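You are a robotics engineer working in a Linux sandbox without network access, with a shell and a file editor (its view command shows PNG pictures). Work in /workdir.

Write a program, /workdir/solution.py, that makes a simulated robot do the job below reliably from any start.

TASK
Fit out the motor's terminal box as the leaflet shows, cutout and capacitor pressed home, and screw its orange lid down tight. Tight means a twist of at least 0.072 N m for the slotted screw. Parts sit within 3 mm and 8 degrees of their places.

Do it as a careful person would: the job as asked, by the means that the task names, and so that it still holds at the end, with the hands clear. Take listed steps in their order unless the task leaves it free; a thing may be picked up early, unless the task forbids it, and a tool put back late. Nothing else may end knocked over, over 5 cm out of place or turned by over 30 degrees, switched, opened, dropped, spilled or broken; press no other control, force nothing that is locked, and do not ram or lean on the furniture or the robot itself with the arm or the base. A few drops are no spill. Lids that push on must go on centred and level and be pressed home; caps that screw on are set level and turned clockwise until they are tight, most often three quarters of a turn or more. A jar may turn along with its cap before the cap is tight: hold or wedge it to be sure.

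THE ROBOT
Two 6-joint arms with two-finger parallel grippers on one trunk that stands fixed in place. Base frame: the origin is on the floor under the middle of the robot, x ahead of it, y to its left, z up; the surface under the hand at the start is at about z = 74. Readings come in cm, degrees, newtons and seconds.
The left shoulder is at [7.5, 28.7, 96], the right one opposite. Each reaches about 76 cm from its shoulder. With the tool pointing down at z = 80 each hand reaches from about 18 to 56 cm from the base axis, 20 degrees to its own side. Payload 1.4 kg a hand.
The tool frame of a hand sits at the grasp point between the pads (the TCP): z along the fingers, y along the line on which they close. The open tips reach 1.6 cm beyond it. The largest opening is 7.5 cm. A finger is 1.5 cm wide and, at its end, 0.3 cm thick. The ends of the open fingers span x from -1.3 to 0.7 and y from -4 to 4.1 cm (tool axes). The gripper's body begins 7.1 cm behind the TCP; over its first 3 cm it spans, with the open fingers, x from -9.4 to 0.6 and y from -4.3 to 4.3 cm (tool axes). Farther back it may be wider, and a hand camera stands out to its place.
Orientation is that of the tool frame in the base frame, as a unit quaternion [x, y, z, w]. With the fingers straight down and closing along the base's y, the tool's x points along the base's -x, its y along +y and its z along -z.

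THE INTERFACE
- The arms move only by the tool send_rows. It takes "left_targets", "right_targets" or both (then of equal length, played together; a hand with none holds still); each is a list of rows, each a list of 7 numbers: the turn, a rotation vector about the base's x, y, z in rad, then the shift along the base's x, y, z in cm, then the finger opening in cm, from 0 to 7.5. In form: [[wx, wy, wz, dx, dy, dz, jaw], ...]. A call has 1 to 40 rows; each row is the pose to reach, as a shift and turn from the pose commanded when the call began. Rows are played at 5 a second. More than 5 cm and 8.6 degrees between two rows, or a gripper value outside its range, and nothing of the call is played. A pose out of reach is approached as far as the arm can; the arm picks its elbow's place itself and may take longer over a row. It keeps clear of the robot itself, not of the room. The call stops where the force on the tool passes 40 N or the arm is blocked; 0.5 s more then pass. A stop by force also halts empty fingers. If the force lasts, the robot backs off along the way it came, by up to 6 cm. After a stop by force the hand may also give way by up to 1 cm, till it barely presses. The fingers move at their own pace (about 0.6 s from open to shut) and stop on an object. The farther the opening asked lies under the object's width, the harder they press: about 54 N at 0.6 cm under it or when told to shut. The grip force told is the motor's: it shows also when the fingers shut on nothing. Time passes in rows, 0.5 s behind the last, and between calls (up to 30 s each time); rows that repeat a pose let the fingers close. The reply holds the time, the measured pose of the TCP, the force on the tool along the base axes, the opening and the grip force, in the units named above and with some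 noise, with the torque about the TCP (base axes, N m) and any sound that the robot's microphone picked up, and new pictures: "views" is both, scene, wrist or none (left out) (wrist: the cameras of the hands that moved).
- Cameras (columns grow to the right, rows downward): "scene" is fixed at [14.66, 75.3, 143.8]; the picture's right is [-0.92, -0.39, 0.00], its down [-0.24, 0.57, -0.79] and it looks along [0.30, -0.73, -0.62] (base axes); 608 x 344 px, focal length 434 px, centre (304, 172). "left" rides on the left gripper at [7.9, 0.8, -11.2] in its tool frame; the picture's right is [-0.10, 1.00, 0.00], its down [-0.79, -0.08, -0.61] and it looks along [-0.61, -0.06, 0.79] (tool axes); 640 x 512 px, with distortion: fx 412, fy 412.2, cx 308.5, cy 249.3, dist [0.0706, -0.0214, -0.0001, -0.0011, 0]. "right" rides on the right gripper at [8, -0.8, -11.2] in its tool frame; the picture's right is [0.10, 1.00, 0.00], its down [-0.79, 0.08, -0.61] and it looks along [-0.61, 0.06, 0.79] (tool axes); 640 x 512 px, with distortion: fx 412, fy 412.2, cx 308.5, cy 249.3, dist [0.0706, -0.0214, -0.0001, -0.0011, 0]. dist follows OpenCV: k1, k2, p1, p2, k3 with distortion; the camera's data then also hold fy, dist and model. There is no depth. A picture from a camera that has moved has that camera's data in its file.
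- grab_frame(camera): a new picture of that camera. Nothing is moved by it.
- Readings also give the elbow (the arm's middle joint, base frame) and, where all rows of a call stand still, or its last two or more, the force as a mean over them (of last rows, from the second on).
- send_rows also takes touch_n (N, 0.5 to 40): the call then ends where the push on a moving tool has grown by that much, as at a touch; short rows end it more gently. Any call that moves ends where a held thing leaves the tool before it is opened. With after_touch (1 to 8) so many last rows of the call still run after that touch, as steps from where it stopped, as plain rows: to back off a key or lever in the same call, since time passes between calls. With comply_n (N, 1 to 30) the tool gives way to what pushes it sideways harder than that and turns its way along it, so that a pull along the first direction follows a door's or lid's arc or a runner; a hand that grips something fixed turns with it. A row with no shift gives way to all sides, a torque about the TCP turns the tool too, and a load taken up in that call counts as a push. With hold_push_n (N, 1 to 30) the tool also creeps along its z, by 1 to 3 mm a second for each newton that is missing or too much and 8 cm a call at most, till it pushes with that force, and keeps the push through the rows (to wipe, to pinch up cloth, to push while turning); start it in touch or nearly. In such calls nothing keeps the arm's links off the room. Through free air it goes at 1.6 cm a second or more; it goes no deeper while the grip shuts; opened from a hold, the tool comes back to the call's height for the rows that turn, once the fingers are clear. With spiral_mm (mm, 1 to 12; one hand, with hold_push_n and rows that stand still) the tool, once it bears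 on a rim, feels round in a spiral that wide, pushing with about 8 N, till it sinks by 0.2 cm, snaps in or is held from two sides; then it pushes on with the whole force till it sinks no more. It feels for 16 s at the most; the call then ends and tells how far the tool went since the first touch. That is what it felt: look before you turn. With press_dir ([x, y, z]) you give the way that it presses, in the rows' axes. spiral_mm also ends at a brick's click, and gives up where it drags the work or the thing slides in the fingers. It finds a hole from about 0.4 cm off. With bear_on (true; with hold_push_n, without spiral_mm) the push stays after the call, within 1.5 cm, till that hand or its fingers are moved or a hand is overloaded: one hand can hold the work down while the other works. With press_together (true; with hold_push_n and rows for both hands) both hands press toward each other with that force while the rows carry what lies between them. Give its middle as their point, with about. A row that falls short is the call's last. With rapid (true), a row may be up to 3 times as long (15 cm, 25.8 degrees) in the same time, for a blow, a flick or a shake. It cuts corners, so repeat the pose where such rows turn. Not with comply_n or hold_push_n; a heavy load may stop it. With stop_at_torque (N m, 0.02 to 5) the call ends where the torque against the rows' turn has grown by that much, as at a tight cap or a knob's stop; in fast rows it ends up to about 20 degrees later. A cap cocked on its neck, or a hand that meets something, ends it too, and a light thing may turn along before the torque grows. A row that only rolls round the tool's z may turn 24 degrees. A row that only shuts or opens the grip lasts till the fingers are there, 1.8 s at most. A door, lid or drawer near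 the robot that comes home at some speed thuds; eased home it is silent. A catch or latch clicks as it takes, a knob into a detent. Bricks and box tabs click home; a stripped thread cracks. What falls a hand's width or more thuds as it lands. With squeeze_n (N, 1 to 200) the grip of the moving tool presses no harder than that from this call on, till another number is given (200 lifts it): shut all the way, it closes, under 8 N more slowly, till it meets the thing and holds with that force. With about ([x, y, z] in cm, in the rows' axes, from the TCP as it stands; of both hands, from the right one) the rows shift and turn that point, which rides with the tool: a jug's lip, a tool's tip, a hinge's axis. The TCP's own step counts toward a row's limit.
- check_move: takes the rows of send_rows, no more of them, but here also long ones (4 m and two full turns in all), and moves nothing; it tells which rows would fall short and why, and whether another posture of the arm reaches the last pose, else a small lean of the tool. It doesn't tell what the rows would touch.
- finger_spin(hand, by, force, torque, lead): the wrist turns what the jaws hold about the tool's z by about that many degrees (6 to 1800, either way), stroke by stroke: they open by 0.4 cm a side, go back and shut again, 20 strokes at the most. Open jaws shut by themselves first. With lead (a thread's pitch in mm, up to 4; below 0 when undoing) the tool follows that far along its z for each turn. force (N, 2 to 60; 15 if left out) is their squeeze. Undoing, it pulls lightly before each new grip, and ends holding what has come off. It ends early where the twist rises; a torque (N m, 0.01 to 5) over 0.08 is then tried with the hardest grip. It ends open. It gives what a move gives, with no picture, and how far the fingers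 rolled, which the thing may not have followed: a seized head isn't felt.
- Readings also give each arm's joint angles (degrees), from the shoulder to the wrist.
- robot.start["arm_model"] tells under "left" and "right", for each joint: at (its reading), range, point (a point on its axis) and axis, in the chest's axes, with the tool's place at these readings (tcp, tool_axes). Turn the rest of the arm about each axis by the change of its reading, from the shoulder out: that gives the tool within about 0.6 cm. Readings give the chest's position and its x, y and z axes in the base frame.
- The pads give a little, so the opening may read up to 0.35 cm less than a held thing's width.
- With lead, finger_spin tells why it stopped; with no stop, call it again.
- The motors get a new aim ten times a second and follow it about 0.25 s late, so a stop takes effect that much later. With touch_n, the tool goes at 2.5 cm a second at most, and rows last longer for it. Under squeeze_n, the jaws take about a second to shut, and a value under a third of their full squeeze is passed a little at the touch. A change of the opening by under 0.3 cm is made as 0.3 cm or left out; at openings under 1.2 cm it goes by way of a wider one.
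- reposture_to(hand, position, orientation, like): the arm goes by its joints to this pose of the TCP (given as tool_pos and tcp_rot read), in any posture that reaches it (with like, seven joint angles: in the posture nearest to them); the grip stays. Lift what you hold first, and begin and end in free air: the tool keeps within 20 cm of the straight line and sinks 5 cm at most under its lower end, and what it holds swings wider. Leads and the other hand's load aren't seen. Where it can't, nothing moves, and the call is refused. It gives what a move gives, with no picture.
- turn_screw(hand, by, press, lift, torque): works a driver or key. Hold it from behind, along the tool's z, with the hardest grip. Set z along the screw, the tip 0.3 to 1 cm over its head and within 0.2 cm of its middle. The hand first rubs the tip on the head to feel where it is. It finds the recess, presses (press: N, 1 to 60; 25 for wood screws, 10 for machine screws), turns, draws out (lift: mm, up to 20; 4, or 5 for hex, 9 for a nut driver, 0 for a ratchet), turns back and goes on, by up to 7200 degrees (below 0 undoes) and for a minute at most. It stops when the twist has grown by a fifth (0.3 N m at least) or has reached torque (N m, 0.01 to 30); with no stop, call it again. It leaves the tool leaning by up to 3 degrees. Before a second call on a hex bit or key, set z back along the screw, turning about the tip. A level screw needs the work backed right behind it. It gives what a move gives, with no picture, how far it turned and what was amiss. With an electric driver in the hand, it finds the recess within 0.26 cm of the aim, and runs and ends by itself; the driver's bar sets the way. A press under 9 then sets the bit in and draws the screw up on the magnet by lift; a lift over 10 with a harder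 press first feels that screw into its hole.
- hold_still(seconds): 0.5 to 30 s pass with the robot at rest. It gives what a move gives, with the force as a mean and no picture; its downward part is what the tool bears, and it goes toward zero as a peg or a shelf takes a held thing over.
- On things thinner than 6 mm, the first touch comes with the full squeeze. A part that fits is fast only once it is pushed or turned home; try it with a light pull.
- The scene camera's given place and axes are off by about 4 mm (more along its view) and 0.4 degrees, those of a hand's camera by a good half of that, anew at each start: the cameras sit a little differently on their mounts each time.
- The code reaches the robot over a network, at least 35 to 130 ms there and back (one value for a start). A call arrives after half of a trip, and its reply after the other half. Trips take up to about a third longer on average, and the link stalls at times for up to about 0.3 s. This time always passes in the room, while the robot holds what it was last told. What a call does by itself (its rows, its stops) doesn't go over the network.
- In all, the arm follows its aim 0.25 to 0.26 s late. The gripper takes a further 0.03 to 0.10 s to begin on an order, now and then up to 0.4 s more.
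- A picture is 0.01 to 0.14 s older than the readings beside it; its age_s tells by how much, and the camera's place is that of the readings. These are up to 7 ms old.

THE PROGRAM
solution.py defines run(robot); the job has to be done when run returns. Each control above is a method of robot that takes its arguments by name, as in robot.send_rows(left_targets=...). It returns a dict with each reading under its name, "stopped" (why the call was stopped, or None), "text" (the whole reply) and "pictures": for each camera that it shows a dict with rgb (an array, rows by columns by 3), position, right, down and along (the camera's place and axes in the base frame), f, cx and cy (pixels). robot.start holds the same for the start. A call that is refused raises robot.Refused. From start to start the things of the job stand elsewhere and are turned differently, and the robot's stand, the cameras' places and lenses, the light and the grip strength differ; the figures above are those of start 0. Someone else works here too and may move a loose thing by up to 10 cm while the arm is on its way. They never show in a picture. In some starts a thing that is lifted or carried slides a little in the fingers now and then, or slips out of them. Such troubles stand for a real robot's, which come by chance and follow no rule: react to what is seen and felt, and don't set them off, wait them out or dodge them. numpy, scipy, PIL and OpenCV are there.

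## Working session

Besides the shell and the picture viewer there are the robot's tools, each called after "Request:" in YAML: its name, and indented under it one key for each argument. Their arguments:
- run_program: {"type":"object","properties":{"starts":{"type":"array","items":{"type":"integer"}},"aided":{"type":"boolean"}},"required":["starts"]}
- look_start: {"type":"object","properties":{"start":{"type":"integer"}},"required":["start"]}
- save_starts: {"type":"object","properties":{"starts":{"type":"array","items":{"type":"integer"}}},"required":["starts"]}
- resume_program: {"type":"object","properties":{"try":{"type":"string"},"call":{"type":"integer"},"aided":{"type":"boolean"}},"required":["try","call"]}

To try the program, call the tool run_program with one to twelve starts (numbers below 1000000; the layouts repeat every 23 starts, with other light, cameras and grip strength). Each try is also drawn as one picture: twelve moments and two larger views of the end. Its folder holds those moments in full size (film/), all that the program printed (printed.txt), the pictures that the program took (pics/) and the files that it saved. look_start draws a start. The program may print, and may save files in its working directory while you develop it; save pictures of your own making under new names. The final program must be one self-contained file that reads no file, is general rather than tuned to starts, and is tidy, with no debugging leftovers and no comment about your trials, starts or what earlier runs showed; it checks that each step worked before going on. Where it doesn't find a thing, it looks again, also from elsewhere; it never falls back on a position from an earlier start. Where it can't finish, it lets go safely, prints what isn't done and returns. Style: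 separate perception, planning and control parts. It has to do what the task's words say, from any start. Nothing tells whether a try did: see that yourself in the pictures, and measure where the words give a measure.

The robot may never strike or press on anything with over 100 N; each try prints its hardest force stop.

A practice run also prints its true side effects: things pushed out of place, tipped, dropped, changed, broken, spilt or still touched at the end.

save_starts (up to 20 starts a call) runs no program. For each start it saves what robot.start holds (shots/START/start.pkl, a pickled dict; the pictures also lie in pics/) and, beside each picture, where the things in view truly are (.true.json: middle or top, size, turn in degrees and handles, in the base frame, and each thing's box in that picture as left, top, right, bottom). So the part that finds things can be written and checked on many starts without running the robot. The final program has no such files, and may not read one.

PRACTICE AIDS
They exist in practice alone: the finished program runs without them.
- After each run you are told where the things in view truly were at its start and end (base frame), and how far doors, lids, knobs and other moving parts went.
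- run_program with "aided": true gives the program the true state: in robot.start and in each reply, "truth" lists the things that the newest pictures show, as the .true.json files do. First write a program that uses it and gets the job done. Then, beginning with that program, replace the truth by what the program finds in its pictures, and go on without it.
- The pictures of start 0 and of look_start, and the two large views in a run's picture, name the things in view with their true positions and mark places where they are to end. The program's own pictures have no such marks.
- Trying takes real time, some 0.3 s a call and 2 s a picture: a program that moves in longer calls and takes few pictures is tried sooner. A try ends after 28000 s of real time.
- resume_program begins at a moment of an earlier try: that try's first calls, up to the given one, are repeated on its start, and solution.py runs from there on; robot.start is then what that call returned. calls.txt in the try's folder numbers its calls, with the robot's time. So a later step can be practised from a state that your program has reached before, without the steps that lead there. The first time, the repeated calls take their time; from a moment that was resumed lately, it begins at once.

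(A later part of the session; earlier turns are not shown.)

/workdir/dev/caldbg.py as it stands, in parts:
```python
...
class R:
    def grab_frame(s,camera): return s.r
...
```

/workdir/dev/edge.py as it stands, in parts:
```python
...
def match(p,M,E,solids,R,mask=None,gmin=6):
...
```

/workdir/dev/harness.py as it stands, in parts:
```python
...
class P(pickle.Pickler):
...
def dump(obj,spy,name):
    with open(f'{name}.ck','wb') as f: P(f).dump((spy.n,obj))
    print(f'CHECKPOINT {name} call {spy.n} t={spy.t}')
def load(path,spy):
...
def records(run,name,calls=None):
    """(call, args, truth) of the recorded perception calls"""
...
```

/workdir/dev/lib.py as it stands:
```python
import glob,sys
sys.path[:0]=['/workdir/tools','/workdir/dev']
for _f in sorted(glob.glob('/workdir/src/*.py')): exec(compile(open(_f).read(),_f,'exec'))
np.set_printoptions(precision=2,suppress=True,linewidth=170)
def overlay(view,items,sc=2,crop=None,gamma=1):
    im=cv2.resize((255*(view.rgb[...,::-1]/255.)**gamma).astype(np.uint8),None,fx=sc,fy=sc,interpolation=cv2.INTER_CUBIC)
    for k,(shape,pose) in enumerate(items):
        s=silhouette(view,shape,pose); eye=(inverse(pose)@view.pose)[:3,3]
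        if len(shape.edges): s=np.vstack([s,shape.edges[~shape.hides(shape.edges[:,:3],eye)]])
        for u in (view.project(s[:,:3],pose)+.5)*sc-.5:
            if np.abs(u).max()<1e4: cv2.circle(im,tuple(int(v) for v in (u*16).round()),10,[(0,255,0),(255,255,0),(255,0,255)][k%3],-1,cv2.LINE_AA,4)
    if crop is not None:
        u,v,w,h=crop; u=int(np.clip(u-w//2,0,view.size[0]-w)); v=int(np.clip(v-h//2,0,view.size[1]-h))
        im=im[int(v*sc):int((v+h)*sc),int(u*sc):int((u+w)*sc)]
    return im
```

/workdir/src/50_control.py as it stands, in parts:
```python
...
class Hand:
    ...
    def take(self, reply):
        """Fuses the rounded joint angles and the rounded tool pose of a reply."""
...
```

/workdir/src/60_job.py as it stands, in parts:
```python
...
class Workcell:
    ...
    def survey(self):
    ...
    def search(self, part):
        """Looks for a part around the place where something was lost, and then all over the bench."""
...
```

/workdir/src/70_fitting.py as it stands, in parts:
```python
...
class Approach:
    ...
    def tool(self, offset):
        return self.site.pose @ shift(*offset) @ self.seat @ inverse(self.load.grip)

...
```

Request:
resume_program:
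  try: "077_start152"
  call: 481
  aided: true

```text
start 152: the program ran to its end; ended at 863 s after 13 calls; force stops 0; side effects: none; picture: runs/079_start152/film.png
truly, at the start (base frame, cm): terminal block middle [39.1, -17.1, 74.7], turned -164.0 degrees; cable grommet middle [49.1, -1.3, 74.9], turned 93.0 degrees; hooded box lid middle [32.3, -64.1, 75.7], turned 88.0 degrees; thermal cutout middle [32.2, -11.6, 74.9], turned -178.0 degrees; run capacitor middle [58.9, -9.7, 75.5], turned -83.0 degrees; slotted screw middle [44.0, -11.1, 74.4], turned 70.0 degrees; slotted screw middle [47.1, -42.2, 74.4], turned 73.0 degrees; slotted screw middle [33.1, -24.1, 74.4], turned -21.0 degrees; slotted screw middle [30.4, -21.4, 74.3], turned 102.0 degrees; open pump motor middle [42.1, -29.3, 81.3], turned -135.0 degrees; cross screwdriver middle [15.7, -65.9, 84.8], turned -152.0 degrees; blue wound pole middle [8.6, -58.1, 76.8], turned -45.0 degrees; yellow wound pole middle [-1.3, -58.1, 76.8], turned -45.0 degrees; yellow wound pole middle [3.6, -63.0, 76.8], turned -45.0 degrees
truly, at the end (base frame, cm): cable grommet middle [38.3, -33.0, 87.6], turned 45.0 degrees; hooded box lid middle [42.8, -28.6, 89.9], turned -135.0 degrees; slotted screw middle [35.8, -29.5, 89.0], turned -67.0 degrees; slotted screw middle [41.8, -35.8, 89.3], turned -75.0 degrees; open pump motor middle [42.1, -29.3, 81.3], turned -135.0 degrees; leaflet middle [65.8, -49.8, 87.3], turned -117.0 degrees; flat screwdriver middle [65.9, -18.9, 85.3], turned -131.0 degrees; cross screwdriver middle [15.7, -65.9, 84.8], turned -152.0 degrees; blue wound pole middle [8.6, -58.1, 76.8], turned -45.0 degrees; blue wound pole middle [3.6, -53.1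, 76.8], turned -45.0 degrees
start [41.73, -36.62, 90.94] [1.4, -1.8, 0.1] 0.77 55.1 None  [('x lid', [42.8, -28.6, 89.9], 0), ('screw', [35.8, -29.5, 89.0], 0), ('screw', [42.0, -35.5, 89.2], 3)]
soft [41.73, -36.64, 90.93] [0.2, -0.4, 0.6] 0.86 6.5 None  [('x lid', [42.8, -28.6, 89.9], 0), ('screw', [35.8, -29.5, 89.0], 0), ('screw', [42.0, -35.5, 89.2], 3)]
rest [41.73, -36.64, 90.93] [0.1, -1.3, -0.1] 0.86 7.0 None  [('x lid', [42.8, -28.6, 89.9], 0), ('screw', [35.8, -29.5, 89.0], 0), ('screw', [42.0, -35.5, 89.2], 3)]
down [41.74, -36.61, 90.91] [0.7, -0.2, 1.2] 0.86 6.6 None  [('x lid', [42.8, -28.6, 89.9], 0), ('screw', [35.8, -29.5, 89.0], 0), ('screw', [42.0, -35.5, 89.2], 3)]
up [41.73, -36.64, 90.93] [-0.7, -0.5, 0.5] 0.86 7.0 None  [('x lid', [42.8, -28.6, 89.9], 0), ('screw', [35.8, -29.5, 89.0], 0), ('screw', [42.0, -35.5, 89.2], 3)]
open [41.74, -36.61, 90.93] [0.5, -0.7, -0.3] 1.54 0.2 None  [('x lid', [42.8, -28.6, 89.9], 0), ('screw', [35.8, -29.5, 89.0], 0), ('screw', [41.8, -35.8, 89.3], 31)]
rest [41.74, -36.6, 90.93] [-0.2, -0.7, 0.4] 1.54 0.0 None  [('x lid', [42.8, -28.6, 89.9], 0), ('screw', [35.8, -29.5, 89.0], 0), ('screw', [41.8, -35.8, 89.3], 31)]
```

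```bash
cd /workdir && python - <<'E'
import json
def r(x,y,z,j=0,w=(0,0,0)): return [[*w,x,y,z,j]]*2
acts=[["down",r(0,0,-0.6),{}],["down",r(0,0,-0.6),{}],["x-",r(-0.5,0,0),{}],["y-",r(0.5,-0.5,0),{}],["x+",r(0.5,0.5,0),{}],["y+",r(-0.5,0.5,0),{}],["mid",r(0,-0.5,0),{}],["up",r(0,0,1.1),{}],["open",r(0,0,0,1.58)[:1],{"squeeze_n":200}]]
json.dump({"hand":"right","acts":acts},open('tmp/exp.json','w'))
E
```

```text
(no output)
```

Request:
resume_program:
  try: "077_start152"
  call: 481
  aided: true

```text
start 152: the program ran to its end; ended at 866 s after 19 calls; force stops 0; side effects: none; picture: runs/080_start152/film.png
truly, at the start (base frame, cm): terminal block middle [39.1, -17.1, 74.7], turned -164.0 degrees; cable grommet middle [49.1, -1.3, 74.9], turned 93.0 degrees; hooded box lid middle [32.3, -64.1, 75.7], turned 88.0 degrees; thermal cutout middle [32.2, -11.6, 74.9], turned -178.0 degrees; run capacitor middle [58.9, -9.7, 75.5], turned -83.0 degrees; slotted screw middle [44.0, -11.1, 74.4], turned 70.0 degrees; slotted screw middle [47.1, -42.2, 74.4], turned 73.0 degrees; slotted screw middle [33.1, -24.1, 74.4], turned -21.0 degrees; slotted screw middle [30.4, -21.4, 74.3], turned 102.0 degrees; open pump motor middle [42.1, -29.3, 81.3], turned -135.0 degrees; cross screwdriver middle [15.7, -65.9, 84.8], turned -152.0 degrees; blue wound pole middle [8.6, -58.1, 76.8], turned -45.0 degrees; yellow wound pole middle [-1.3, -58.1, 76.8], turned -45.0 degrees; yellow wound pole middle [3.6, -63.0, 76.8], turned -45.0 degrees
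truly, at the end (base frame, cm): cable grommet middle [38.3, -33.0, 87.6], turned 45.0 degrees; hooded box lid middle [42.8, -28.6, 89.9], turned -135.0 degrees; slotted screw middle [35.8, -29.5, 89.0], turned -67.0 degrees; slotted screw middle [41.9, -35.6, 89.0], turned -56.0 degrees; open pump motor middle [42.1, -29.3, 81.3], turned -135.0 degrees; leaflet middle [65.8, -49.8, 87.3], turned -117.0 degrees; flat screwdriver middle [65.9, -18.9, 85.3], turned -131.0 degrees; cross screwdriver middle [15.7, -65.9, 84.8], turned -152.0 degrees; blue wound pole middle [8.6, -58.1, 76.8], turned -45.0 degrees; blue wound pole middle [3.6, -53.1, 76.8], turned -45.0 degrees
start [41.73, -36.62, 90.94] [1.4, -1.8, 0.1] 0.77 55.1 None  [('x lid', [42.8, -28.6, 89.9], 0), ('screw', [35.8, -29.5, 89.0], 0), ('screw', [42.0, -35.5, 89.2], 3)]
down [41.74, -36.63, 90.89] [-1.3, -0.3, 1.5] 0.77 55.2 None  [('x lid', [42.8, -28.6, 89.9], 0), ('screw', [35.8, -29.5, 89.0], 0), ('screw', [42.0, -35.5, 89.2], 3)]
down [41.72, -36.63, 90.82] [-1.4, -0.9, 3.4] 0.77 55.3 None  [('x lid', [42.8, -28.6, 89.9], 0), ('screw', [35.8, -29.5, 89.0], 0), ('screw', [42.0, -35.5, 89.2], 3)]
x- [41.68, -36.66, 90.82] [0.5, -0.6, 2.8] 0.77 54.7 None  [('x lid', [42.8, -28.6, 89.9], 0), ('screw', [35.8, -29.5, 89.0], 0), ('screw', [42.0, -35.5, 89.2], 3)]
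y- [41.73, -36.7, 90.81] [-2.2, 1.4, 1.3] 0.77 55.4 None  [('x lid', [42.8, -28.6, 89.9], 0), ('screw', [35.8, -29.5, 89.0], 0), ('screw', [42.0, -35.5, 89.2], 4)]
x+ [41.85, -36.67, 90.82] [-3.1, -2.2, 3.6] 0.77 55.1 None  [('x lid', [42.8, -28.6, 89.9], 0), ('screw', [35.8, -29.5, 89.0], 0), ('screw', [42.0, -35.5, 89.2], 4)]
y+ [41.78, -36.6, 90.83] [-2.5, -4.1, 2.8] 0.77 55.1 None  [('x lid', [42.8, -28.6, 89.9], 0), ('screw', [35.8, -29.5, 89.0], 0), ('screw', [42.0, -35.5, 89.2], 3)]
mid [41.76, -36.64, 90.84] [-1.4, -1.0, 3.2] 0.77 55.1 None  [('x lid', [42.8, -28.6, 89.9], 0), ('screw', [35.8, -29.5, 89.0], 0), ('screw', [42.0, -35.5, 89.2], 3)]
up [41.7, -36.61, 90.94] [-0.2, -0.7, 0.2] 0.77 55.0 None  [('x lid', [42.8, -28.6, 89.9], 0), ('screw', [35.8, -29.5, 89.0], 0), ('screw', [42.0, -35.5, 89.2], 3)]
open [41.73, -36.57, 90.98] [0.3, -1.0, 0.0] 1.56 0.1 None  [('x lid', [42.8, -28.6, 89.9], 0), ('screw', [35.8, -29.5, 89.0], 0), ('screw', [41.9, -35.6, 89.0], 0)]
```

```bash
cd /workdir && cat > dev/exp.py <<'E'
import json, numpy as np, cv2
from scipy.spatial.transform import Rotation as Ro
def run(robot):
    cfg=json.load(open('/workdir/tmp/exp.json')); h=cfg['hand']
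    def show(tag,r):
        p=robot.grab_frame(camera=h); R=Ro.from_quat(r[h+'_tcp_rot']).as_matrix()
        print(tag,(np.array(r[h+'_tool_pos'])+1.35*R[:,2]).round(2),f'lean {np.degrees(np.arccos(-R[2,2])):.1f}',r[h+'_force'],r[h+'_opening'],r[h+'_gripper_force'],r.get('stopped'),'THUD' if 'thud' in r['text'] else '',[(t['centre'],t['tilt']) for t in p.get('truth',[]) if ('slotted' in t['name'] and abs(t['centre'][0]-r[h+'_tool_pos'][0])<3)])
        return R
    R=show('start',robot.start)
    for tag,pitch,d,jaw,opt in cfg['acts']:
        w=R[:,1]*np.radians(pitch)
        if pitch: opt={**opt,'about':(1.35*R[:,2]).tolist()}
        R=show(tag,robot.send_rows(**{h+'_targets':[[*w,*d,jaw]]*2},**opt))
E
python - <<'E'
import json
acts=[["soft",0,(0,0,-0.6),0,{"squeeze_n":3}],["p",5,(0,0,0),0,{}],["p",5,(0,0,0),0,{}],["p",5,(0,0,0),0,{}],["down",0,(0,0,-0.5),0,{}],["up",0,(0,0,1),0,{}],["open",0,(0,0,0),1.58,{"squeeze_n":200}]]
json.dump({"hand":"right","acts":acts},open('tmp/exp.json','w'))
import numpy as np, pickle
from scipy.spatial.transform import Rotation as Ro
L=pickle.load(open('runs/077_start152/spy.pkl','rb'))
R=Ro.from_quat(L[480][3]['right_tcp_rot']).as_matrix(); print(R.round(2)); print((Ro.from_rotvec(R[:,1]*0.1).as_matrix()@R)[2])
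E
```

```text
[[ 0.17  0.96  0.2 ]
 [ 0.67 -0.26  0.69]
 [ 0.72  0.02 -0.69]]
[ 0.78579496  0.01518598 -0.61830063]
```

```bash
cd /workdir && python - <<'E'
import json
acts=[["soft",0,(0,0,-0.6),0,{"squeeze_n":3}],["p",-5,(0,0,0),0,{}],["p",-5,(0,0,0),0,{}],["p",-5,(0,0,0),0,{}],["down",0,(0,0,-0.5),0,{}],["up",0,(0,0,1),0,{}],["open",0,(0,0,0),1.58,{"squeeze_n":200}]]
json.dump({"hand":"right","acts":acts},open('tmp/exp.json','w'))
E
```

```text
(no output)
```

Request:
resume_program:
  try: "077_start152"
  call: 481
  aided: true

```text
start 152: the program ran to its end; ended at 865 s after 15 calls; force stops 0; side effects: none; picture: runs/081_start152/film.png
truly, at the start (base frame, cm): terminal block middle [39.1, -17.1, 74.7], turned -164.0 degrees; cable grommet middle [49.1, -1.3, 74.9], turned 93.0 degrees; hooded box lid middle [32.3, -64.1, 75.7], turned 88.0 degrees; thermal cutout middle [32.2, -11.6, 74.9], turned -178.0 degrees; run capacitor middle [58.9, -9.7, 75.5], turned -83.0 degrees; slotted screw middle [44.0, -11.1, 74.4], turned 70.0 degrees; slotted screw middle [47.1, -42.2, 74.4], turned 73.0 degrees; slotted screw middle [33.1, -24.1, 74.4], turned -21.0 degrees; slotted screw middle [30.4, -21.4, 74.3], turned 102.0 degrees; open pump motor middle [42.1, -29.3, 81.3], turned -135.0 degrees; cross screwdriver middle [15.7, -65.9, 84.8], turned -152.0 degrees; blue wound pole middle [8.6, -58.1, 76.8], turned -45.0 degrees; yellow wound pole middle [-1.3, -58.1, 76.8], turned -45.0 degrees; yellow wound pole middle [3.6, -63.0, 76.8], turned -45.0 degrees
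truly, at the end (base frame, cm): cable grommet middle [38.3, -33.0, 87.6], turned 45.0 degrees; hooded box lid middle [42.8, -28.6, 89.9], turned -135.0 degrees; slotted screw middle [35.8, -29.5, 89.0], turned -67.0 degrees; slotted screw middle [47.1, -42.2, 74.4], turned 73.0 degrees; slotted screw middle [41.9, -35.6, 89.0], turned -90.0 degrees; open pump motor middle [42.1, -29.3, 81.3], turned -135.0 degrees; leaflet middle [65.8, -49.8, 87.3], turned -117.0 degrees; flat screwdriver middle [65.9, -18.9, 85.3], turned -131.0 degrees; cross screwdriver middle [15.7, -65.9, 84.8], turned -152.0 degrees; blue wound pole middle [8.6, -58.1, 76.8], turned -45.0 degrees; blue wound pole middle [3.6, -53.1, 76.8], turned -45.0 degrees
start [ 42.   -35.69  90.  ] lean 46.0 [1.4, -1.8, 0.1] 0.77 55.1 None  [([42.0, -35.5, 89.2], 3)]
soft [ 42.03 -35.72  89.95] lean 46.2 [-0.2, -0.5, 1.6] 0.86 7.4 None  [([42.0, -35.5, 89.2], 3)]
p [ 41.95 -35.62  89.91] lean 42.1 [0.7, -0.2, 1.2] 0.86 4.4 None  [([42.0, -35.5, 89.2], 1)]
p [ 41.99 -35.6   89.85] lean 37.0 [1.3, -0.8, 1.6] 0.86 4.3 None  [([42.0, -35.6, 89.1], 3)]
p [ 41.96 -35.59  89.76] lean 31.9 [0.3, -0.1, 1.0] 0.86 4.7 None  [([42.0, -35.6, 89.1], 5)]
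down [ 41.99 -35.58  89.73] lean 32.0 [0.7, -2.2, 3.5] 0.86 4.8 None  [([41.9, -35.6, 89.0], 0)]
up [ 41.91 -35.54  89.8 ] lean 31.9 [-1.2, -0.8, -0.8] 0.86 4.5 None  [([41.9, -35.6, 89.0], 0)]
open [ 42.02 -35.53  89.95] lean 31.5 [-0.1, -0.5, 0.5] 1.54 0.0 None  [([41.9, -35.6, 89.0], 0)]
```

```bash
cd /workdir && python - <<'E'
import json
acts=[["soft",0,(0,0,-0.6),0,{"squeeze_n":3}],["p",-5,(0,0,0),0,{}],["p",-5,(0,0,0),0,{}],["p",-5,(0,0,0),0,{}],["down",0,(0,0,-0.5),0,{}],["up",0,(0,0,1),0,{}],["up",0,(0,0,.6),0,{}],["up",0,(0,0,.6),0,{}],["up",0,(0,0,.6),0,{}],["up",0,(0,0,.6),0,{}]]
json.dump({"hand":"right","acts":acts},open('tmp/exp.json','w'))
E
```

```text
(no output)
```

Request:
resume_program:
  try: "077_start152"
  call: 481
  aided: true

```text
start 152: the program ran to its end; ended at 868 s after 21 calls; force stops 0; side effects: tb screw is still touched; picture: runs/082_start152/film.png
truly, at the start (base frame, cm): terminal block middle [39.1, -17.1, 74.7], turned -164.0 degrees; cable grommet middle [49.1, -1.3, 74.9], turned 93.0 degrees; hooded box lid middle [32.3, -64.1, 75.7], turned 88.0 degrees; thermal cutout middle [32.2, -11.6, 74.9], turned -178.0 degrees; run capacitor middle [58.9, -9.7, 75.5], turned -83.0 degrees; slotted screw middle [44.0, -11.1, 74.4], turned 70.0 degrees; slotted screw middle [47.1, -42.2, 74.4], turned 73.0 degrees; slotted screw middle [33.1, -24.1, 74.4], turned -21.0 degrees; slotted screw middle [30.4, -21.4, 74.3], turned 102.0 degrees; open pump motor middle [42.1, -29.3, 81.3], turned -135.0 degrees; cross screwdriver middle [15.7, -65.9, 84.8], turned -152.0 degrees; blue wound pole middle [8.6, -58.1, 76.8], turned -45.0 degrees; yellow wound pole middle [-1.3, -58.1, 76.8],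 turned -45.0 degrees; yellow wound pole middle [3.6, -63.0, 76.8], turned -45.0 degrees
truly, at the end (base frame, cm): cable grommet middle [38.3, -33.0, 87.6], turned 45.0 degrees; hooded box lid middle [42.8, -28.6, 89.9], turned -135.0 degrees; slotted screw middle [35.8, -29.5, 89.0], turned -67.0 degrees; slotted screw middle [47.1, -42.2, 74.4], turned 73.0 degrees; slotted screw middle [42.0, -35.6, 91.6], turned -92.0 degrees; open pump motor middle [42.1, -29.3, 81.3], turned -135.0 degrees; leaflet middle [65.8, -49.8, 87.3], turned -117.0 degrees; flat screwdriver middle [65.9, -18.9, 85.3], turned -131.0 degrees; cross screwdriver middle [15.7, -65.9, 84.8], turned -152.0 degrees; blue wound pole middle [8.6, -58.1, 76.8], turned -45.0 degrees
start [ 42.   -35.69  90.  ] lean 46.0 [1.4, -1.8, 0.1] 0.77 55.1 None  [([42.0, -35.5, 89.2], 3)]
soft [ 42.03 -35.72  89.95] lean 46.2 [-0.2, -0.5, 1.6] 0.86 7.4 None  [([42.0, -35.5, 89.2], 3)]
p [ 41.98 -35.57  89.91] lean 42.2 [1.2, -0.5, 1.3] 0.86 4.6 None  [([42.0, -35.5, 89.2], 2)]
p [ 42.02 -35.55  89.87] lean 37.0 [2.7, -2.6, 1.7] 0.86 4.4 None  [([42.0, -35.6, 89.1], 2)]
p [ 41.94 -35.53  89.75] lean 32.0 [-0.9, 1.6, 0.9] 0.86 4.8 None  [([41.9, -35.6, 89.1], 4)]
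down [ 42.   -35.56  89.74] lean 32.0 [0.3, -2.2, 3.4] 0.86 4.5 None  [([41.9, -35.6, 89.1], 4)]
up [ 41.92 -35.56  89.94] lean 32.0 [0.7, 0.1, -0.4] 0.86 4.3 None  [([41.9, -35.6, 89.2], 2)]
up [ 41.95 -35.54  90.52] lean 31.9 [0.1, -0.8, 0.4] 0.86 4.6 None  [([42.0, -35.6, 89.8], 2)]
up [ 41.98 -35.47  91.06] lean 31.8 [0.0, 0.6, -0.6] 0.86 4.1 None  [([42.0, -35.5, 90.3], 2)]
up [ 42.02 -35.59  91.68] lean 31.6 [-0.2, -0.6, -0.4] 0.86 4.6 None  [([42.0, -35.6, 90.9], 2)]
up [ 42.   -35.58  92.29] lean 31.6 [1.3, -1.8, 0.3] 0.86 4.9 None  [([42.0, -35.6, 91.6], 2)]
```

```bash
cd /workdir && python - <<'E'
import json
acts=[["soft",0,(0,0,-0.6),0,{"squeeze_n":3}],["p",-6,(0,0,0),0,{}],["p",-6,(0,0,0),0,{}],["p",-6,(0,0,0),0,{}],["down",0,(0,0,-0.5),0,{}],["back",4,(0,0,0),0,{}],["up",0,(0,0,1),0,{}],["up",0,(0,0,.6),0,{}],["up",0,(0,0,.6),0,{}],["up",0,(0,0,.6),0,{}],["up",0,(0,0,.6),0,{}]]
json.dump({"hand":"right","acts":acts},open('tmp/exp.json','w'))
E
```

```text
(no output)
```

Request:
resume_program:
  try: "077_start152"
  call: 481
  aided: true

```text
start 152: the program ran to its end; ended at 869 s after 23 calls; force stops 0; side effects: tb screw is still touched; picture: runs/083_start152/film.png
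truly, at the start (base frame, cm): terminal block middle [39.1, -17.1, 74.7], turned -164.0 degrees; cable grommet middle [49.1, -1.3, 74.9], turned 93.0 degrees; hooded box lid middle [32.3, -64.1, 75.7], turned 88.0 degrees; thermal cutout middle [32.2, -11.6, 74.9], turned -178.0 degrees; run capacitor middle [58.9, -9.7, 75.5], turned -83.0 degrees; slotted screw middle [44.0, -11.1, 74.4], turned 70.0 degrees; slotted screw middle [47.1, -42.2, 74.4], turned 73.0 degrees; slotted screw middle [33.1, -24.1, 74.4], turned -21.0 degrees; slotted screw middle [30.4, -21.4, 74.3], turned 102.0 degrees; open pump motor middle [42.1, -29.3, 81.3], turned -135.0 degrees; cross screwdriver middle [15.7, -65.9, 84.8], turned -152.0 degrees; blue wound pole middle [8.6, -58.1, 76.8], turned -45.0 degrees; yellow wound pole middle [-1.3, -58.1, 76.8], turned -45.0 degrees; yellow wound pole middle [3.6, -63.0, 76.8], turned -45.0 degrees
truly, at the end (base frame, cm): cable grommet middle [38.3, -33.0, 87.6], turned 45.0 degrees; hooded box lid middle [42.8, -28.6, 89.9], turned -135.0 degrees; slotted screw middle [35.8, -29.5, 89.0], turned -67.0 degrees; slotted screw middle [47.1, -42.2, 74.4], turned 73.0 degrees; slotted screw middle [42.1, -35.4, 91.5], turned -49.0 degrees; open pump motor middle [42.1, -29.3, 81.3], turned -135.0 degrees; leaflet middle [65.8, -49.8, 87.3], turned -117.0 degrees; flat screwdriver middle [65.9, -18.9, 85.3], turned -131.0 degrees; cross screwdriver middle [15.7, -65.9, 84.8], turned -152.0 degrees; blue wound pole middle [8.6, -58.1, 76.8], turned -45.0 degrees
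start [ 42.   -35.69  90.  ] lean 46.0 [1.4, -1.8, 0.1] 0.77 55.1 None  [([42.0, -35.5, 89.2], 3)]
soft [ 42.03 -35.72  89.95] lean 46.2 [-0.2, -0.5, 1.6] 0.86 7.4 None  [([42.0, -35.5, 89.2], 3)]
p [ 41.99 -35.55  89.9 ] lean 40.9 [0.9, -0.5, 1.2] 0.86 5.4 None  [([42.0, -35.4, 89.2], 14)]
p [ 42.03 -35.46  89.82] lean 35.1 [1.5, 0.1, 1.5] 0.86 5.2 None  [([42.0, -35.4, 89.1], 20)]
p [ 41.99 -35.44  89.76] lean 28.9 [1.0, 0.4, 0.7] 0.86 5.7 None  [([42.0, -35.4, 89.1], 21)]
down [ 42.   -35.46  89.72] lean 29.0 [-1.4, 1.0, 1.4] 0.86 5.4 None  [([42.0, -35.4, 89.0], 21)]
back [ 41.98 -35.53  89.75] lean 32.5 [-0.6, -0.2, 2.6] 0.86 5.5 None  [([42.0, -35.3, 89.1], 18)]
up [ 42.01 -35.52  90.08] lean 32.7 [-1.2, 0.5, -0.4] 0.86 5.6 None  [([42.1, -35.4, 89.3], 18)]
up [ 41.93 -35.49  90.46] lean 32.6 [-0.6, 0.8, -0.5] 0.86 5.5 None  [([42.0, -35.4, 89.7], 18)]
up [ 42.03 -35.49  91.1 ] lean 32.6 [0.0, -0.9, 0.0] 0.86 5.5 None  [([42.1, -35.4, 90.4], 18)]
up [ 42.   -35.53  91.7 ] lean 32.6 [0.0, 0.1, -0.8] 0.86 6.0 None  [([42.1, -35.4, 90.9], 18)]
up [ 42.   -35.48  92.23] lean 32.7 [0.1, 0.2, -0.5] 0.86 5.2 None  [([42.1, -35.4, 91.5], 18)]
```

```bash
cd /workdir/dev && sed -n 48,100p harness.py; cat > t36.py <<'E'
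from harness import *
import re,glob
class Fake:
    Refused=Exception
rows=[]
for f in sorted(glob.glob('/workdir/runs/07[57]*_start*/log.txt')):
    run=f.split('/')[3]
    try: SP={e[0]:e for e in pickle.load(open(f'/workdir/runs/{run}/spy.pkl','rb'))}; c=load(f'/workdir/runs/{run}/survey.ck',None)
    except Exception as e: print(run,e); continue
    L=open(f).read().split('\n')
    for i,l in enumerate(L):
        m=re.match(r'picked screw (\w+) w([\d.]+) lean (-?\d+)/(-?\d+) cost ([\d.]+)',l)
        if not(m and any(' aim ' in x for x in L[i+1:i+4])): continue
        aims=[x for x in L[i+1:i+8] if ' aim ' in x][:2]
        n=int(aims[1].split()[0]); h=c.hands[m.group(1)]
        k=max(j for j in range(n-12,n) if SP[j][2].get('squeeze_n') is not None and SP[j][2][h.name+'_targets'][-1][6]==0)
        def pose(j): h.take(SP[j][3]); return h.pose
        A,A2,B=pose(k-2),pose(k),pose(n-1)
        t=re.search(r'\((.*)\)$',aims[1]); t=t and [float(x) for x in t.group(1).split(',')]
        if not t or t[2]<1.5: continue
        la=lambda P:np.degrees(np.arctan2(P[2,0],-P[2,2]))
        pl=int(m.group(3)); pl+=0.5*np.sign(pl)
        pred=abs(la(A2))+abs(la(B))-79.5
        print(run[4:],m.group(1),m.group(3),f'pick {la(A):.1f} {la(A2):.1f} roll {np.degrees(A2[2,1]):.1f} hover {la(B):.1f} roll {np.degrees(B[2,1]):.1f} pred {pred:.1f} true {t[3]}')
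        rows.append((pl,pred,t[3]))
E
python t36.py
```

```text
def true_box(spy):
    m=spy.true('motor')[0]; return frame(rz(m['yaw']+90),[*m['centre'][:2],88.6])@shift(0,.9,0)
def resume(robot,path):
    spy=Spy(robot); c=load(path,spy)
    for h in c.hands.values(): h.take(spy.start)
    return spy,c
def checkpoints():
    import glob,re
    out=[]
    for p in sorted(glob.glob('/workdir/runs/*/printed.txt')+glob.glob('/workdir/runs/*/log.txt'),reverse=True):
        if int(p.split('/')[-2][:3])>=53:
            for name,n,t in re.findall(r'CHECKPOINT (\S+) call (\d+) t=([\d.]+)',open(p).read()):
                if os.path.exists(os.path.dirname(p)+'/'+name+'.ck'): out.append((p.split('/')[-2],name,int(n),float(t)))
    return out
def surveyed(n):
    r=[c for c in checkpoints() if c[0].endswith(f'_start{n}') and c[1]=='survey'][0]; return load(f'/workdir/runs/{r[0]}/survey.ck',None)
def matching(robot):
    for r,name,n,t in sorted(checkpoints(),key=lambda c:abs(c[3]-robot.start['time']))[:6]:
        c=load(f'/workdir/runs/{r}/{name}.ck',None)
        if all(np.allclose(h.reply[k+'_tool_pos'],robot.start[k+'_tool_pos'],atol=.4) for k,h in c.hands.items()): return f'/workdir/runs/{r}/{name}.ck'
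SHAPES={'BOX':BOX,'CLOSED':closed_box(0.0),'WALLS':WALLS,'HEAD':HEAD,**{p.name+' shape':p.shape for p in PARTS}}
class Light(pickle.Pickler):
    def persistent_id(s,o):
        if isinstance(o,Part): return ('part',o.name)
        if isinstance(o,Shape): return next((('shape',k) for k,v in SHAPES.items() if v is o),None)
        if isinstance(o,View) and hasattr(o,'call'): return ('view',{k:v for k,v in o.__dict__.items() if k not in('rgb','blind')})
@functools.lru_cache(None)
def pic_files(run):
    calls=[int(l.split()[0]) for l in open(f'/workdir/runs/{run}/calls.txt') if 'grab_frame' in l]
    files=sorted((p for p in glob.glob(f'/workdir/runs/{run}/pics/*.png') if not os.path.basename(p).startswith('000')),key=lambda p:int(os.path.basename(p).split('_')[0]))
    return dict(zip(calls[::-1],files[::-1]))
def rebuild_view(run,d):
    v=View.__new__(View); v.__dict__.update(d); v.rgb=cv2.imread(pic_files(run)[v.call])[...,::-1].copy()
    v.blind=v.paint(finger_shape(v.opening,np.vstack([FINGER,FINGER_ROOT[1:]])),v.tool,3); v.blind[BODY_ROW:]=True
    return v
def records(run,name,calls=None):
    """(call, args, truth) of the recorded perception calls"""
    class U(pickle.Unpickler):
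        def persistent_load(s,i): return BYNAME[i[1]] if i[0]=='part' else SHAPES[i[1]] if i[0]=='shape' else rebuild_view(run,i[1])
    with open(f'/workdir/runs/{run}/records.pkl','rb') as f:
        while True:
            try: k,n,blob=pickle.load(f)
            except EOFError: return
            if k==name and (calls is None or n in calls): yield (n,*U(io.BytesIO(blob)).load())
def view_at(run,n,c,opening=7.5):
    p=pic_files(run)[n][:-3]+'json'; d=json.load(open(p)); d['rgb']=cv2.imread(p[:-4]+'png')[...,::-1]
    h=c.hands['left' if 'left' in p else 'right']; v=View(d); v.read=h.told.solve(v.pose@inverse(CAMERA_MOUNT[h.name])); v.hand,v.opening=h.name,opening
    return h.place(v)
start125 right -39 pick -39.7 -40.1 roll -0.3 hover 40.1 roll -0.3 pred 0.7 true 2.0
start126 right -39 pick -39.6 -40.0 roll 0.2 hover 39.8 roll -0.1 pred 0.3 true 3.0
start126 right -39 pick -39.7 -39.7 roll 0.1 hover 39.6 roll 0.6 pred -0.1 true 4.0
start126 right -34 pick -34.2 -34.3 roll 0.2 hover 44.6 roll -0.5 pred -0.6 true 1.0
start128 right -39 pick -39.6 -40.0 roll -0.0 hover 40.3 roll 0.2 pred 0.9 true 3.0
start128 left -39 pick -40.0 -40.0 roll -0.0 hover 40.0 roll 0.4 pred 0.5 true 3.0
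start129 right -39 pick -39.4 -39.4 roll -0.1 hover 39.7 roll -0.1 pred -0.4 true 1.0
start129 right -39 pick -39.6 -40.0 roll -0.2 hover 39.7 roll -0.1 pred 0.2 true 4.0
start129 right -39 pick -39.7 -39.7 roll -0.3 hover 39.7 roll 0.1 pred -0.0 true 5.0
start130 right -39 pick -39.5 -39.8 roll 0.1 hover 39.8 roll -0.1 pred 0.1 true 3.0
start130 left -39 pick -40.3 -40.4 roll -0.1 hover 40.2 roll -0.1 pred 1.1 true 6.0
start131 right -39 pick -40.0 -39.9 roll 0.3 hover 39.6 roll -0.2 pred -0.0 true 4.0
start131 right -39 pick -39.7 -39.8 roll 0.3 hover 39.6 roll 0.0 pred -0.2 true 5.0
start132 right -39 pick -39.9 -40.8 roll 0.0 hover 39.6 roll 0.2 pred 0.9 true 4.0
start132 right -39 pick -40.0 -40.0 roll -0.1 hover 40.3 roll -0.1 pred 0.8 true 1.0
start132 right -39 pick -39.6 -40.0 roll 0.2 hover 40.6 roll -0.7 pred 1.0 true 2.0
start133 left -39 pick -39.8 -40.5 roll -0.3 hover 40.1 roll 0.7 pred 1.2 true 5.0
start133 left -39 pick -39.8 -40.2 roll -0.1 hover 39.8 roll 0.3 pred 0.5 true 2.0
start135 left -39 pick -39.6 -40.0 roll -0.1 hover 39.9 roll 0.1 pred 0.4 true 5.0
start136 right -39 pick -39.7 -39.6 roll -0.1 hover 40.3 roll 0.5 pred 0.5 true 0.0
start137 right -39 pick -39.7 -40.4 roll 0.3 hover 39.8 roll -0.2 pred 0.7 true 1.0
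start138 left -34 pick -34.5 -34.7 roll -0.1 hover 44.9 roll 0.1 pred 0.1 true 2.0
start138 left -34 pick -34.7 -35.2 roll -0.4 hover 44.8 roll -0.2 pred 0.5 true 1.0
start139 right -39 pick -39.6 -40.5 roll -0.1 hover 40.0 roll -0.5 pred 1.0 true 3.0
start139 left -39 pick -39.6 -40.1 roll -0.2 hover 39.7 roll 0.2 pred 0.3 true 4.0
start139 right -39 pick -39.7 -40.3 roll -0.0 hover 40.0 roll -0.2 pred 0.8 true 3.0
start140 left -39 pick -40.1 -40.6 roll -0.4 hover 39.6 roll 0.2 pred 0.7 true 21.0
start140 left -39 pick -39.8 -39.7 roll -0.4 hover 39.8 roll -0.1 pred -0.1 true 7.0
start140 left -39 pick -39.3 -39.7 roll -0.1 hover 40.1 roll -0.1 pred 0.3 true 2.0
start141 left -39 pick -39.9 -39.8 roll 0.4 hover 39.9 roll 0.2 pred 0.3 true 3.0
start141 left 39 pick 39.3 39.6 roll -0.3 hover -40.5 roll 0.5 pred 0.5 true 1.0
start143 right 39 pick 39.9 39.8 roll -0.4 hover -40.1 roll -0.1 pred 0.3 true 1.0
start143 right -39 pick -39.6 -39.6 roll 0.1 hover 39.9 roll 0.2 pred 0.0 true 1.0
start144 right -39 pick -39.7 -40.1 roll -0.1 hover 40.0 roll 0.3 pred 0.6 true 1.0
start144 right -39 pick -39.8 -39.8 roll 0.5 hover 40.2 roll 0.0 pred 0.5 true 2.0
start149 right -39 pick -40.0 -40.0 roll 0.3 hover 39.6 roll 0.3 pred 0.2 true 5.0
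start152 right -39 pick -39.8 -40.2 roll 0.1 hover 39.6 roll -0.0 pred 0.3 true 1.0
start152 right -39 pick -39.8 -39.8 roll 0.3 hover 39.7 roll -0.2 pred 0.0 true 5.0
start152 right -34 pick -35.1 -35.6 roll 0.2 hover 44.6 roll -0.1 pred 0.7 true 4.0
start156 left -34 pick -34.7 -34.8 roll -0.1 hover 44.9 roll 0.4 pred 0.2 true 2.0
start156 left -44 pick -44.7 -44.7 roll 0.0 hover 35.1 roll -0.0 pred 0.3 true 1.0
start157 right -39 pick -39.6 -40.1 roll 0.1 hover 39.4 roll -0.7 pred -0.0 true 3.0
start157 left 34 pick 34.4 34.6 roll -0.1 hover -45.1 roll -0.4 pred 0.2 true 3.0
start157 left 39 pick 39.5 39.5 roll 0.4 hover -40.1 roll 0.1 pred 0.2 true 1.0
start160 right -39 pick -39.8 -40.6 roll -0.2 hover 39.7 roll -0.4 pred 0.7 true 3.0
start160 right -44 pick -44.9 -44.9 roll 0.0 hover 35.0 roll 0.2 pred 0.4 true 6.0
start160 right -39 pick -39.6 -40.2 roll 0.0 hover 40.0 roll -0.3 pred 0.6 true 1.0
```

```bash
cd /workdir/dev && cat > t37.py <<'E'
from harness import *
import harness
harness.rebuild_view=lambda run,d:type('V',(),d)
out=[]
for f in sorted(glob.glob('/workdir/runs/07[57]*_start*/records.pkl')):
    run=f.split('/')[3]; prev=None
    for n,a,truth in records(run,'fit_held'):
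        v,part,grip=a[:3]
        if part is not SCREW or not truth: continue
        P=v.tool@grip
        t=[t for t in truth if 'slotted' in t['name'] and np.linalg.norm(np.array(t['centre'])-P[:3,3])<2.0 and t['centre'][2]>75.3]
        if not t: continue
        mine=np.degrees(np.arccos(P[2,2])); la=np.degrees(np.arctan2(v.tool[2,0],-v.tool[2,2]))
        if P[2,3]<82: prev=(n,la,t[0]['tilt']-mine,grip[0,3],grip[2,3]); keys=t[0]
        elif prev and P[2,3]>91: print(run[4:],n,f'pick lean {prev[1]:.0f} tilt-mine {prev[2]:.1f} grip {prev[3]:.2f} {prev[4]:.2f} | hover lean {la:.0f} true {t[0]["tilt"]}'); prev=None
print(keys)
E
python t37.py
```

```text
start125 319 pick lean -40 tilt-mine -0.6 grip 0.10 1.32 | hover lean 40 true 2
start125 379 pick lean -39 tilt-mine 0.1 grip -0.03 1.45 | hover lean 40 true 1
start126 363 pick lean -40 tilt-mine 0.2 grip 0.05 1.30 | hover lean 40 true 4
start126 408 pick lean -39 tilt-mine -0.5 grip -0.11 1.47 | hover lean 40 true 4
start126 495 pick lean -34 tilt-mine 0.6 grip 0.03 1.36 | hover lean 45 true 1
start128 406 pick lean -40 tilt-mine -0.8 grip 0.13 1.30 | hover lean 40 true 3
start128 475 pick lean -40 tilt-mine -0.8 grip 0.04 1.33 | hover lean 40 true 3
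start128 543 pick lean -40 tilt-mine -0.9 grip 0.08 1.33 | hover lean 40 true 6
start128 614 pick lean 40 tilt-mine -0.9 grip -0.27 1.46 | hover lean -40 true 4
start129 354 pick lean -40 tilt-mine -0.5 grip 0.02 1.34 | hover lean 40 true 1
start129 433 pick lean -40 tilt-mine -0.7 grip 0.04 1.31 | hover lean 40 true 3
start129 498 pick lean -40 tilt-mine -0.5 grip 0.06 1.31 | hover lean 40 true 4
start129 566 pick lean -40 tilt-mine -0.7 grip 0.16 1.23 | hover lean 40 true 6
start130 363 pick lean -40 tilt-mine -0.8 grip -0.01 1.36 | hover lean 40 true 4
start130 433 pick lean -40 tilt-mine -1.1 grip 0.02 1.37 | hover lean 40 true 6
start130 512 pick lean -40 tilt-mine -0.5 grip 0.06 1.36 | hover lean 40 true 2
start130 578 pick lean 40 tilt-mine 0.4 grip -0.22 1.54 | hover lean -39 true 3
start131 367 pick lean -40 tilt-mine -0.7 grip 0.06 1.41 | hover lean 40 true 3
start131 429 pick lean -40 tilt-mine -0.6 grip 0.14 1.28 | hover lean 40 true 4
start131 493 pick lean -40 tilt-mine -0.6 grip -0.03 1.45 | hover lean 40 true 2
start131 537 pick lean -45 tilt-mine -0.8 grip 0.11 1.30 | hover lean 35 true 5
start132 367 pick lean -41 tilt-mine -0.6 grip 0.07 1.33 | hover lean 40 true 3
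start132 432 pick lean -39 tilt-mine -0.4 grip 0.05 1.38 | hover lean 40 true 1
start132 493 pick lean -40 tilt-mine -0.9 grip 0.03 1.35 | hover lean 41 true 2
start132 573 pick lean 40 tilt-mine 0.1 grip -0.29 1.48 | hover lean -40 true 1
start133 350 pick lean -40 tilt-mine -1.1 grip 0.01 1.37 | hover lean 40 true 5
start133 411 pick lean -40 tilt-mine -0.6 grip -0.02 1.39 | hover lean 40 true 1
start133 477 pick lean -40 tilt-mine 0.3 grip 0.01 1.38 | hover lean 40 true 2
start133 553 pick lean 40 tilt-mine -0.9 grip -0.40 1.37 | hover lean -40 true 3
start135 435 pick lean -40 tilt-mine -0.5 grip 0.07 1.34 | hover lean 40 true 5
start136 366 pick lean -39 tilt-mine -0.3 grip -0.00 1.38 | hover lean 40 true 1
start137 357 pick lean -40 tilt-mine -0.1 grip 0.06 1.36 | hover lean 40 true 1
start138 353 pick lean -35 tilt-mine 0.1 grip 0.05 1.29 | hover lean 45 true 2
start138 391 pick lean -40 tilt-mine -0.5 grip 0.10 1.29 | hover lean 40 true 2
start138 432 pick lean 40 tilt-mine -1.0 grip -0.23 1.55 | hover lean -40 true 0
start138 505 pick lean -35 tilt-mine -0.7 grip -0.20 1.44 | hover lean 45 true 1
start139 361 pick lean -40 tilt-mine -1.0 grip 0.10 1.31 | hover lean 40 true 2
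start139 402 pick lean -40 tilt-mine -0.5 grip -0.01 1.42 | hover lean 40 true 4
start139 472 pick lean -40 tilt-mine 0.2 grip 0.10 1.37 | hover lean 40 true 3
start139 529 pick lean -40 tilt-mine 0.2 grip 0.07 1.35 | hover lean 40 true 1
start140 339 pick lean -40 tilt-mine -0.4 grip 0.04 1.34 | hover lean 40 true 21
start140 477 pick lean -40 tilt-mine -0.6 grip 0.01 1.38 | hover lean 40 true 7
start140 543 pick lean -40 tilt-mine 0.3 grip -0.01 1.39 | hover lean 40 true 2
start140 607 pick lean -40 tilt-mine -0.8 grip 0.12 1.25 | hover lean 40 true 4
start140 719 pick lean -39 tilt-mine -0.1 grip 0.02 1.27 | hover lean 40 true 1
start141 380 pick lean -40 tilt-mine 0.1 grip 0.04 1.34 | hover lean 40 true 3
start141 436 pick lean 40 tilt-mine 0.4 grip -0.35 1.45 | hover lean -40 true 1
start141 496 pick lean -40 tilt-mine -0.7 grip 0.02 1.34 | hover lean 40 true 2
start141 544 pick lean 40 tilt-mine 0.5 grip -0.37 1.40 | hover lean -40 true 1
start143 458 pick lean 40 tilt-mine -0.8 grip -0.43 1.38 | hover lean -40 true 1
start143 521 pick lean -40 tilt-mine 0.4 grip 0.07 1.37 | hover lean 40 true 1
start143 602 pick lean -40 tilt-mine -0.8 grip 0.01 1.40 | hover lean 40 true 1
start143 664 pick lean -35 tilt-mine -0.4 grip -0.13 1.45 | hover lean 45 true 2
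start144 336 pick lean -40 tilt-mine -0.6 grip -0.01 1.42 | hover lean 40 true 1
start144 378 pick lean -39 tilt-mine -0.3 grip -0.03 1.38 | hover lean 40 true 2
start144 440 pick lean -40 tilt-mine 0.2 grip 0.08 1.38 | hover lean 40 true 2
start144 586 pick lean 40 tilt-mine 0.3 grip -0.34 1.43 | hover lean -40 true 2
start149 318 pick lean -40 tilt-mine -0.9 grip -0.01 1.41 | hover lean 40 true 5
start149 431 pick lean -40 tilt-mine 0.3 grip 0.03 1.40 | hover lean 40 true 1
start149 515 pick lean -40 tilt-mine 0.4 grip 0.05 1.40 | hover lean 40 true 2
start152 361 pick lean -40 tilt-mine -0.8 grip 0.06 1.39 | hover lean 40 true 1
start152 421 pick lean -40 tilt-mine -0.5 grip 0.13 1.32 | hover lean 40 true 4
start152 458 pick lean -35 tilt-mine -1.3 grip 0.11 1.31 | hover lean 45 true 4
start152 513 pick lean -34 tilt-mine -0.3 grip -0.01 1.38 | hover lean 45 true 3
start156 307 pick lean -34 tilt-mine -0.3 grip -0.17 1.46 | hover lean 45 true 2
start156 370 pick lean -40 tilt-mine -0.6 grip -0.01 1.40 | hover lean 40 true 3
start156 431 pick lean -39 tilt-mine -0.3 grip -0.00 1.38 | hover lean 40 true 1
start156 545 pick lean -45 tilt-mine 0.3 grip 0.20 1.22 | hover lean 35 true 1
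start157 337 pick lean -40 tilt-mine -0.6 grip 0.13 1.30 | hover lean 40 true 3
start157 394 pick lean 35 tilt-mine 0.1 grip -0.21 1.49 | hover lean -44 true 3
start157 432 pick lean 36 tilt-mine -0.9 grip -0.29 1.47 | hover lean -45 true 4
start157 496 pick lean 39 tilt-mine 0.5 grip -0.27 1.51 | hover lean -40 true 1
start160 366 pick lean -40 tilt-mine -0.4 grip -0.02 1.41 | hover lean 40 true 3
start160 430 pick lean -45 tilt-mine -1.0 grip 0.07 1.39 | hover lean 35 true 6
start160 493 pick lean -40 tilt-mine 0.2 grip 0.05 1.41 | hover lean 40 true 1
start160 552 pick lean -40 tilt-mine 0.1 grip 0.03 1.39 | hover lean 40 true 5
{'name': 'slotted screw', 'centre': [45.1, -6.6, 76.6], 'size': [0.9, 0.9, 1.8], 'yaw': -109.0, 'tilt': 80, 'foot_top_z': [75.9, 77.3]}
```

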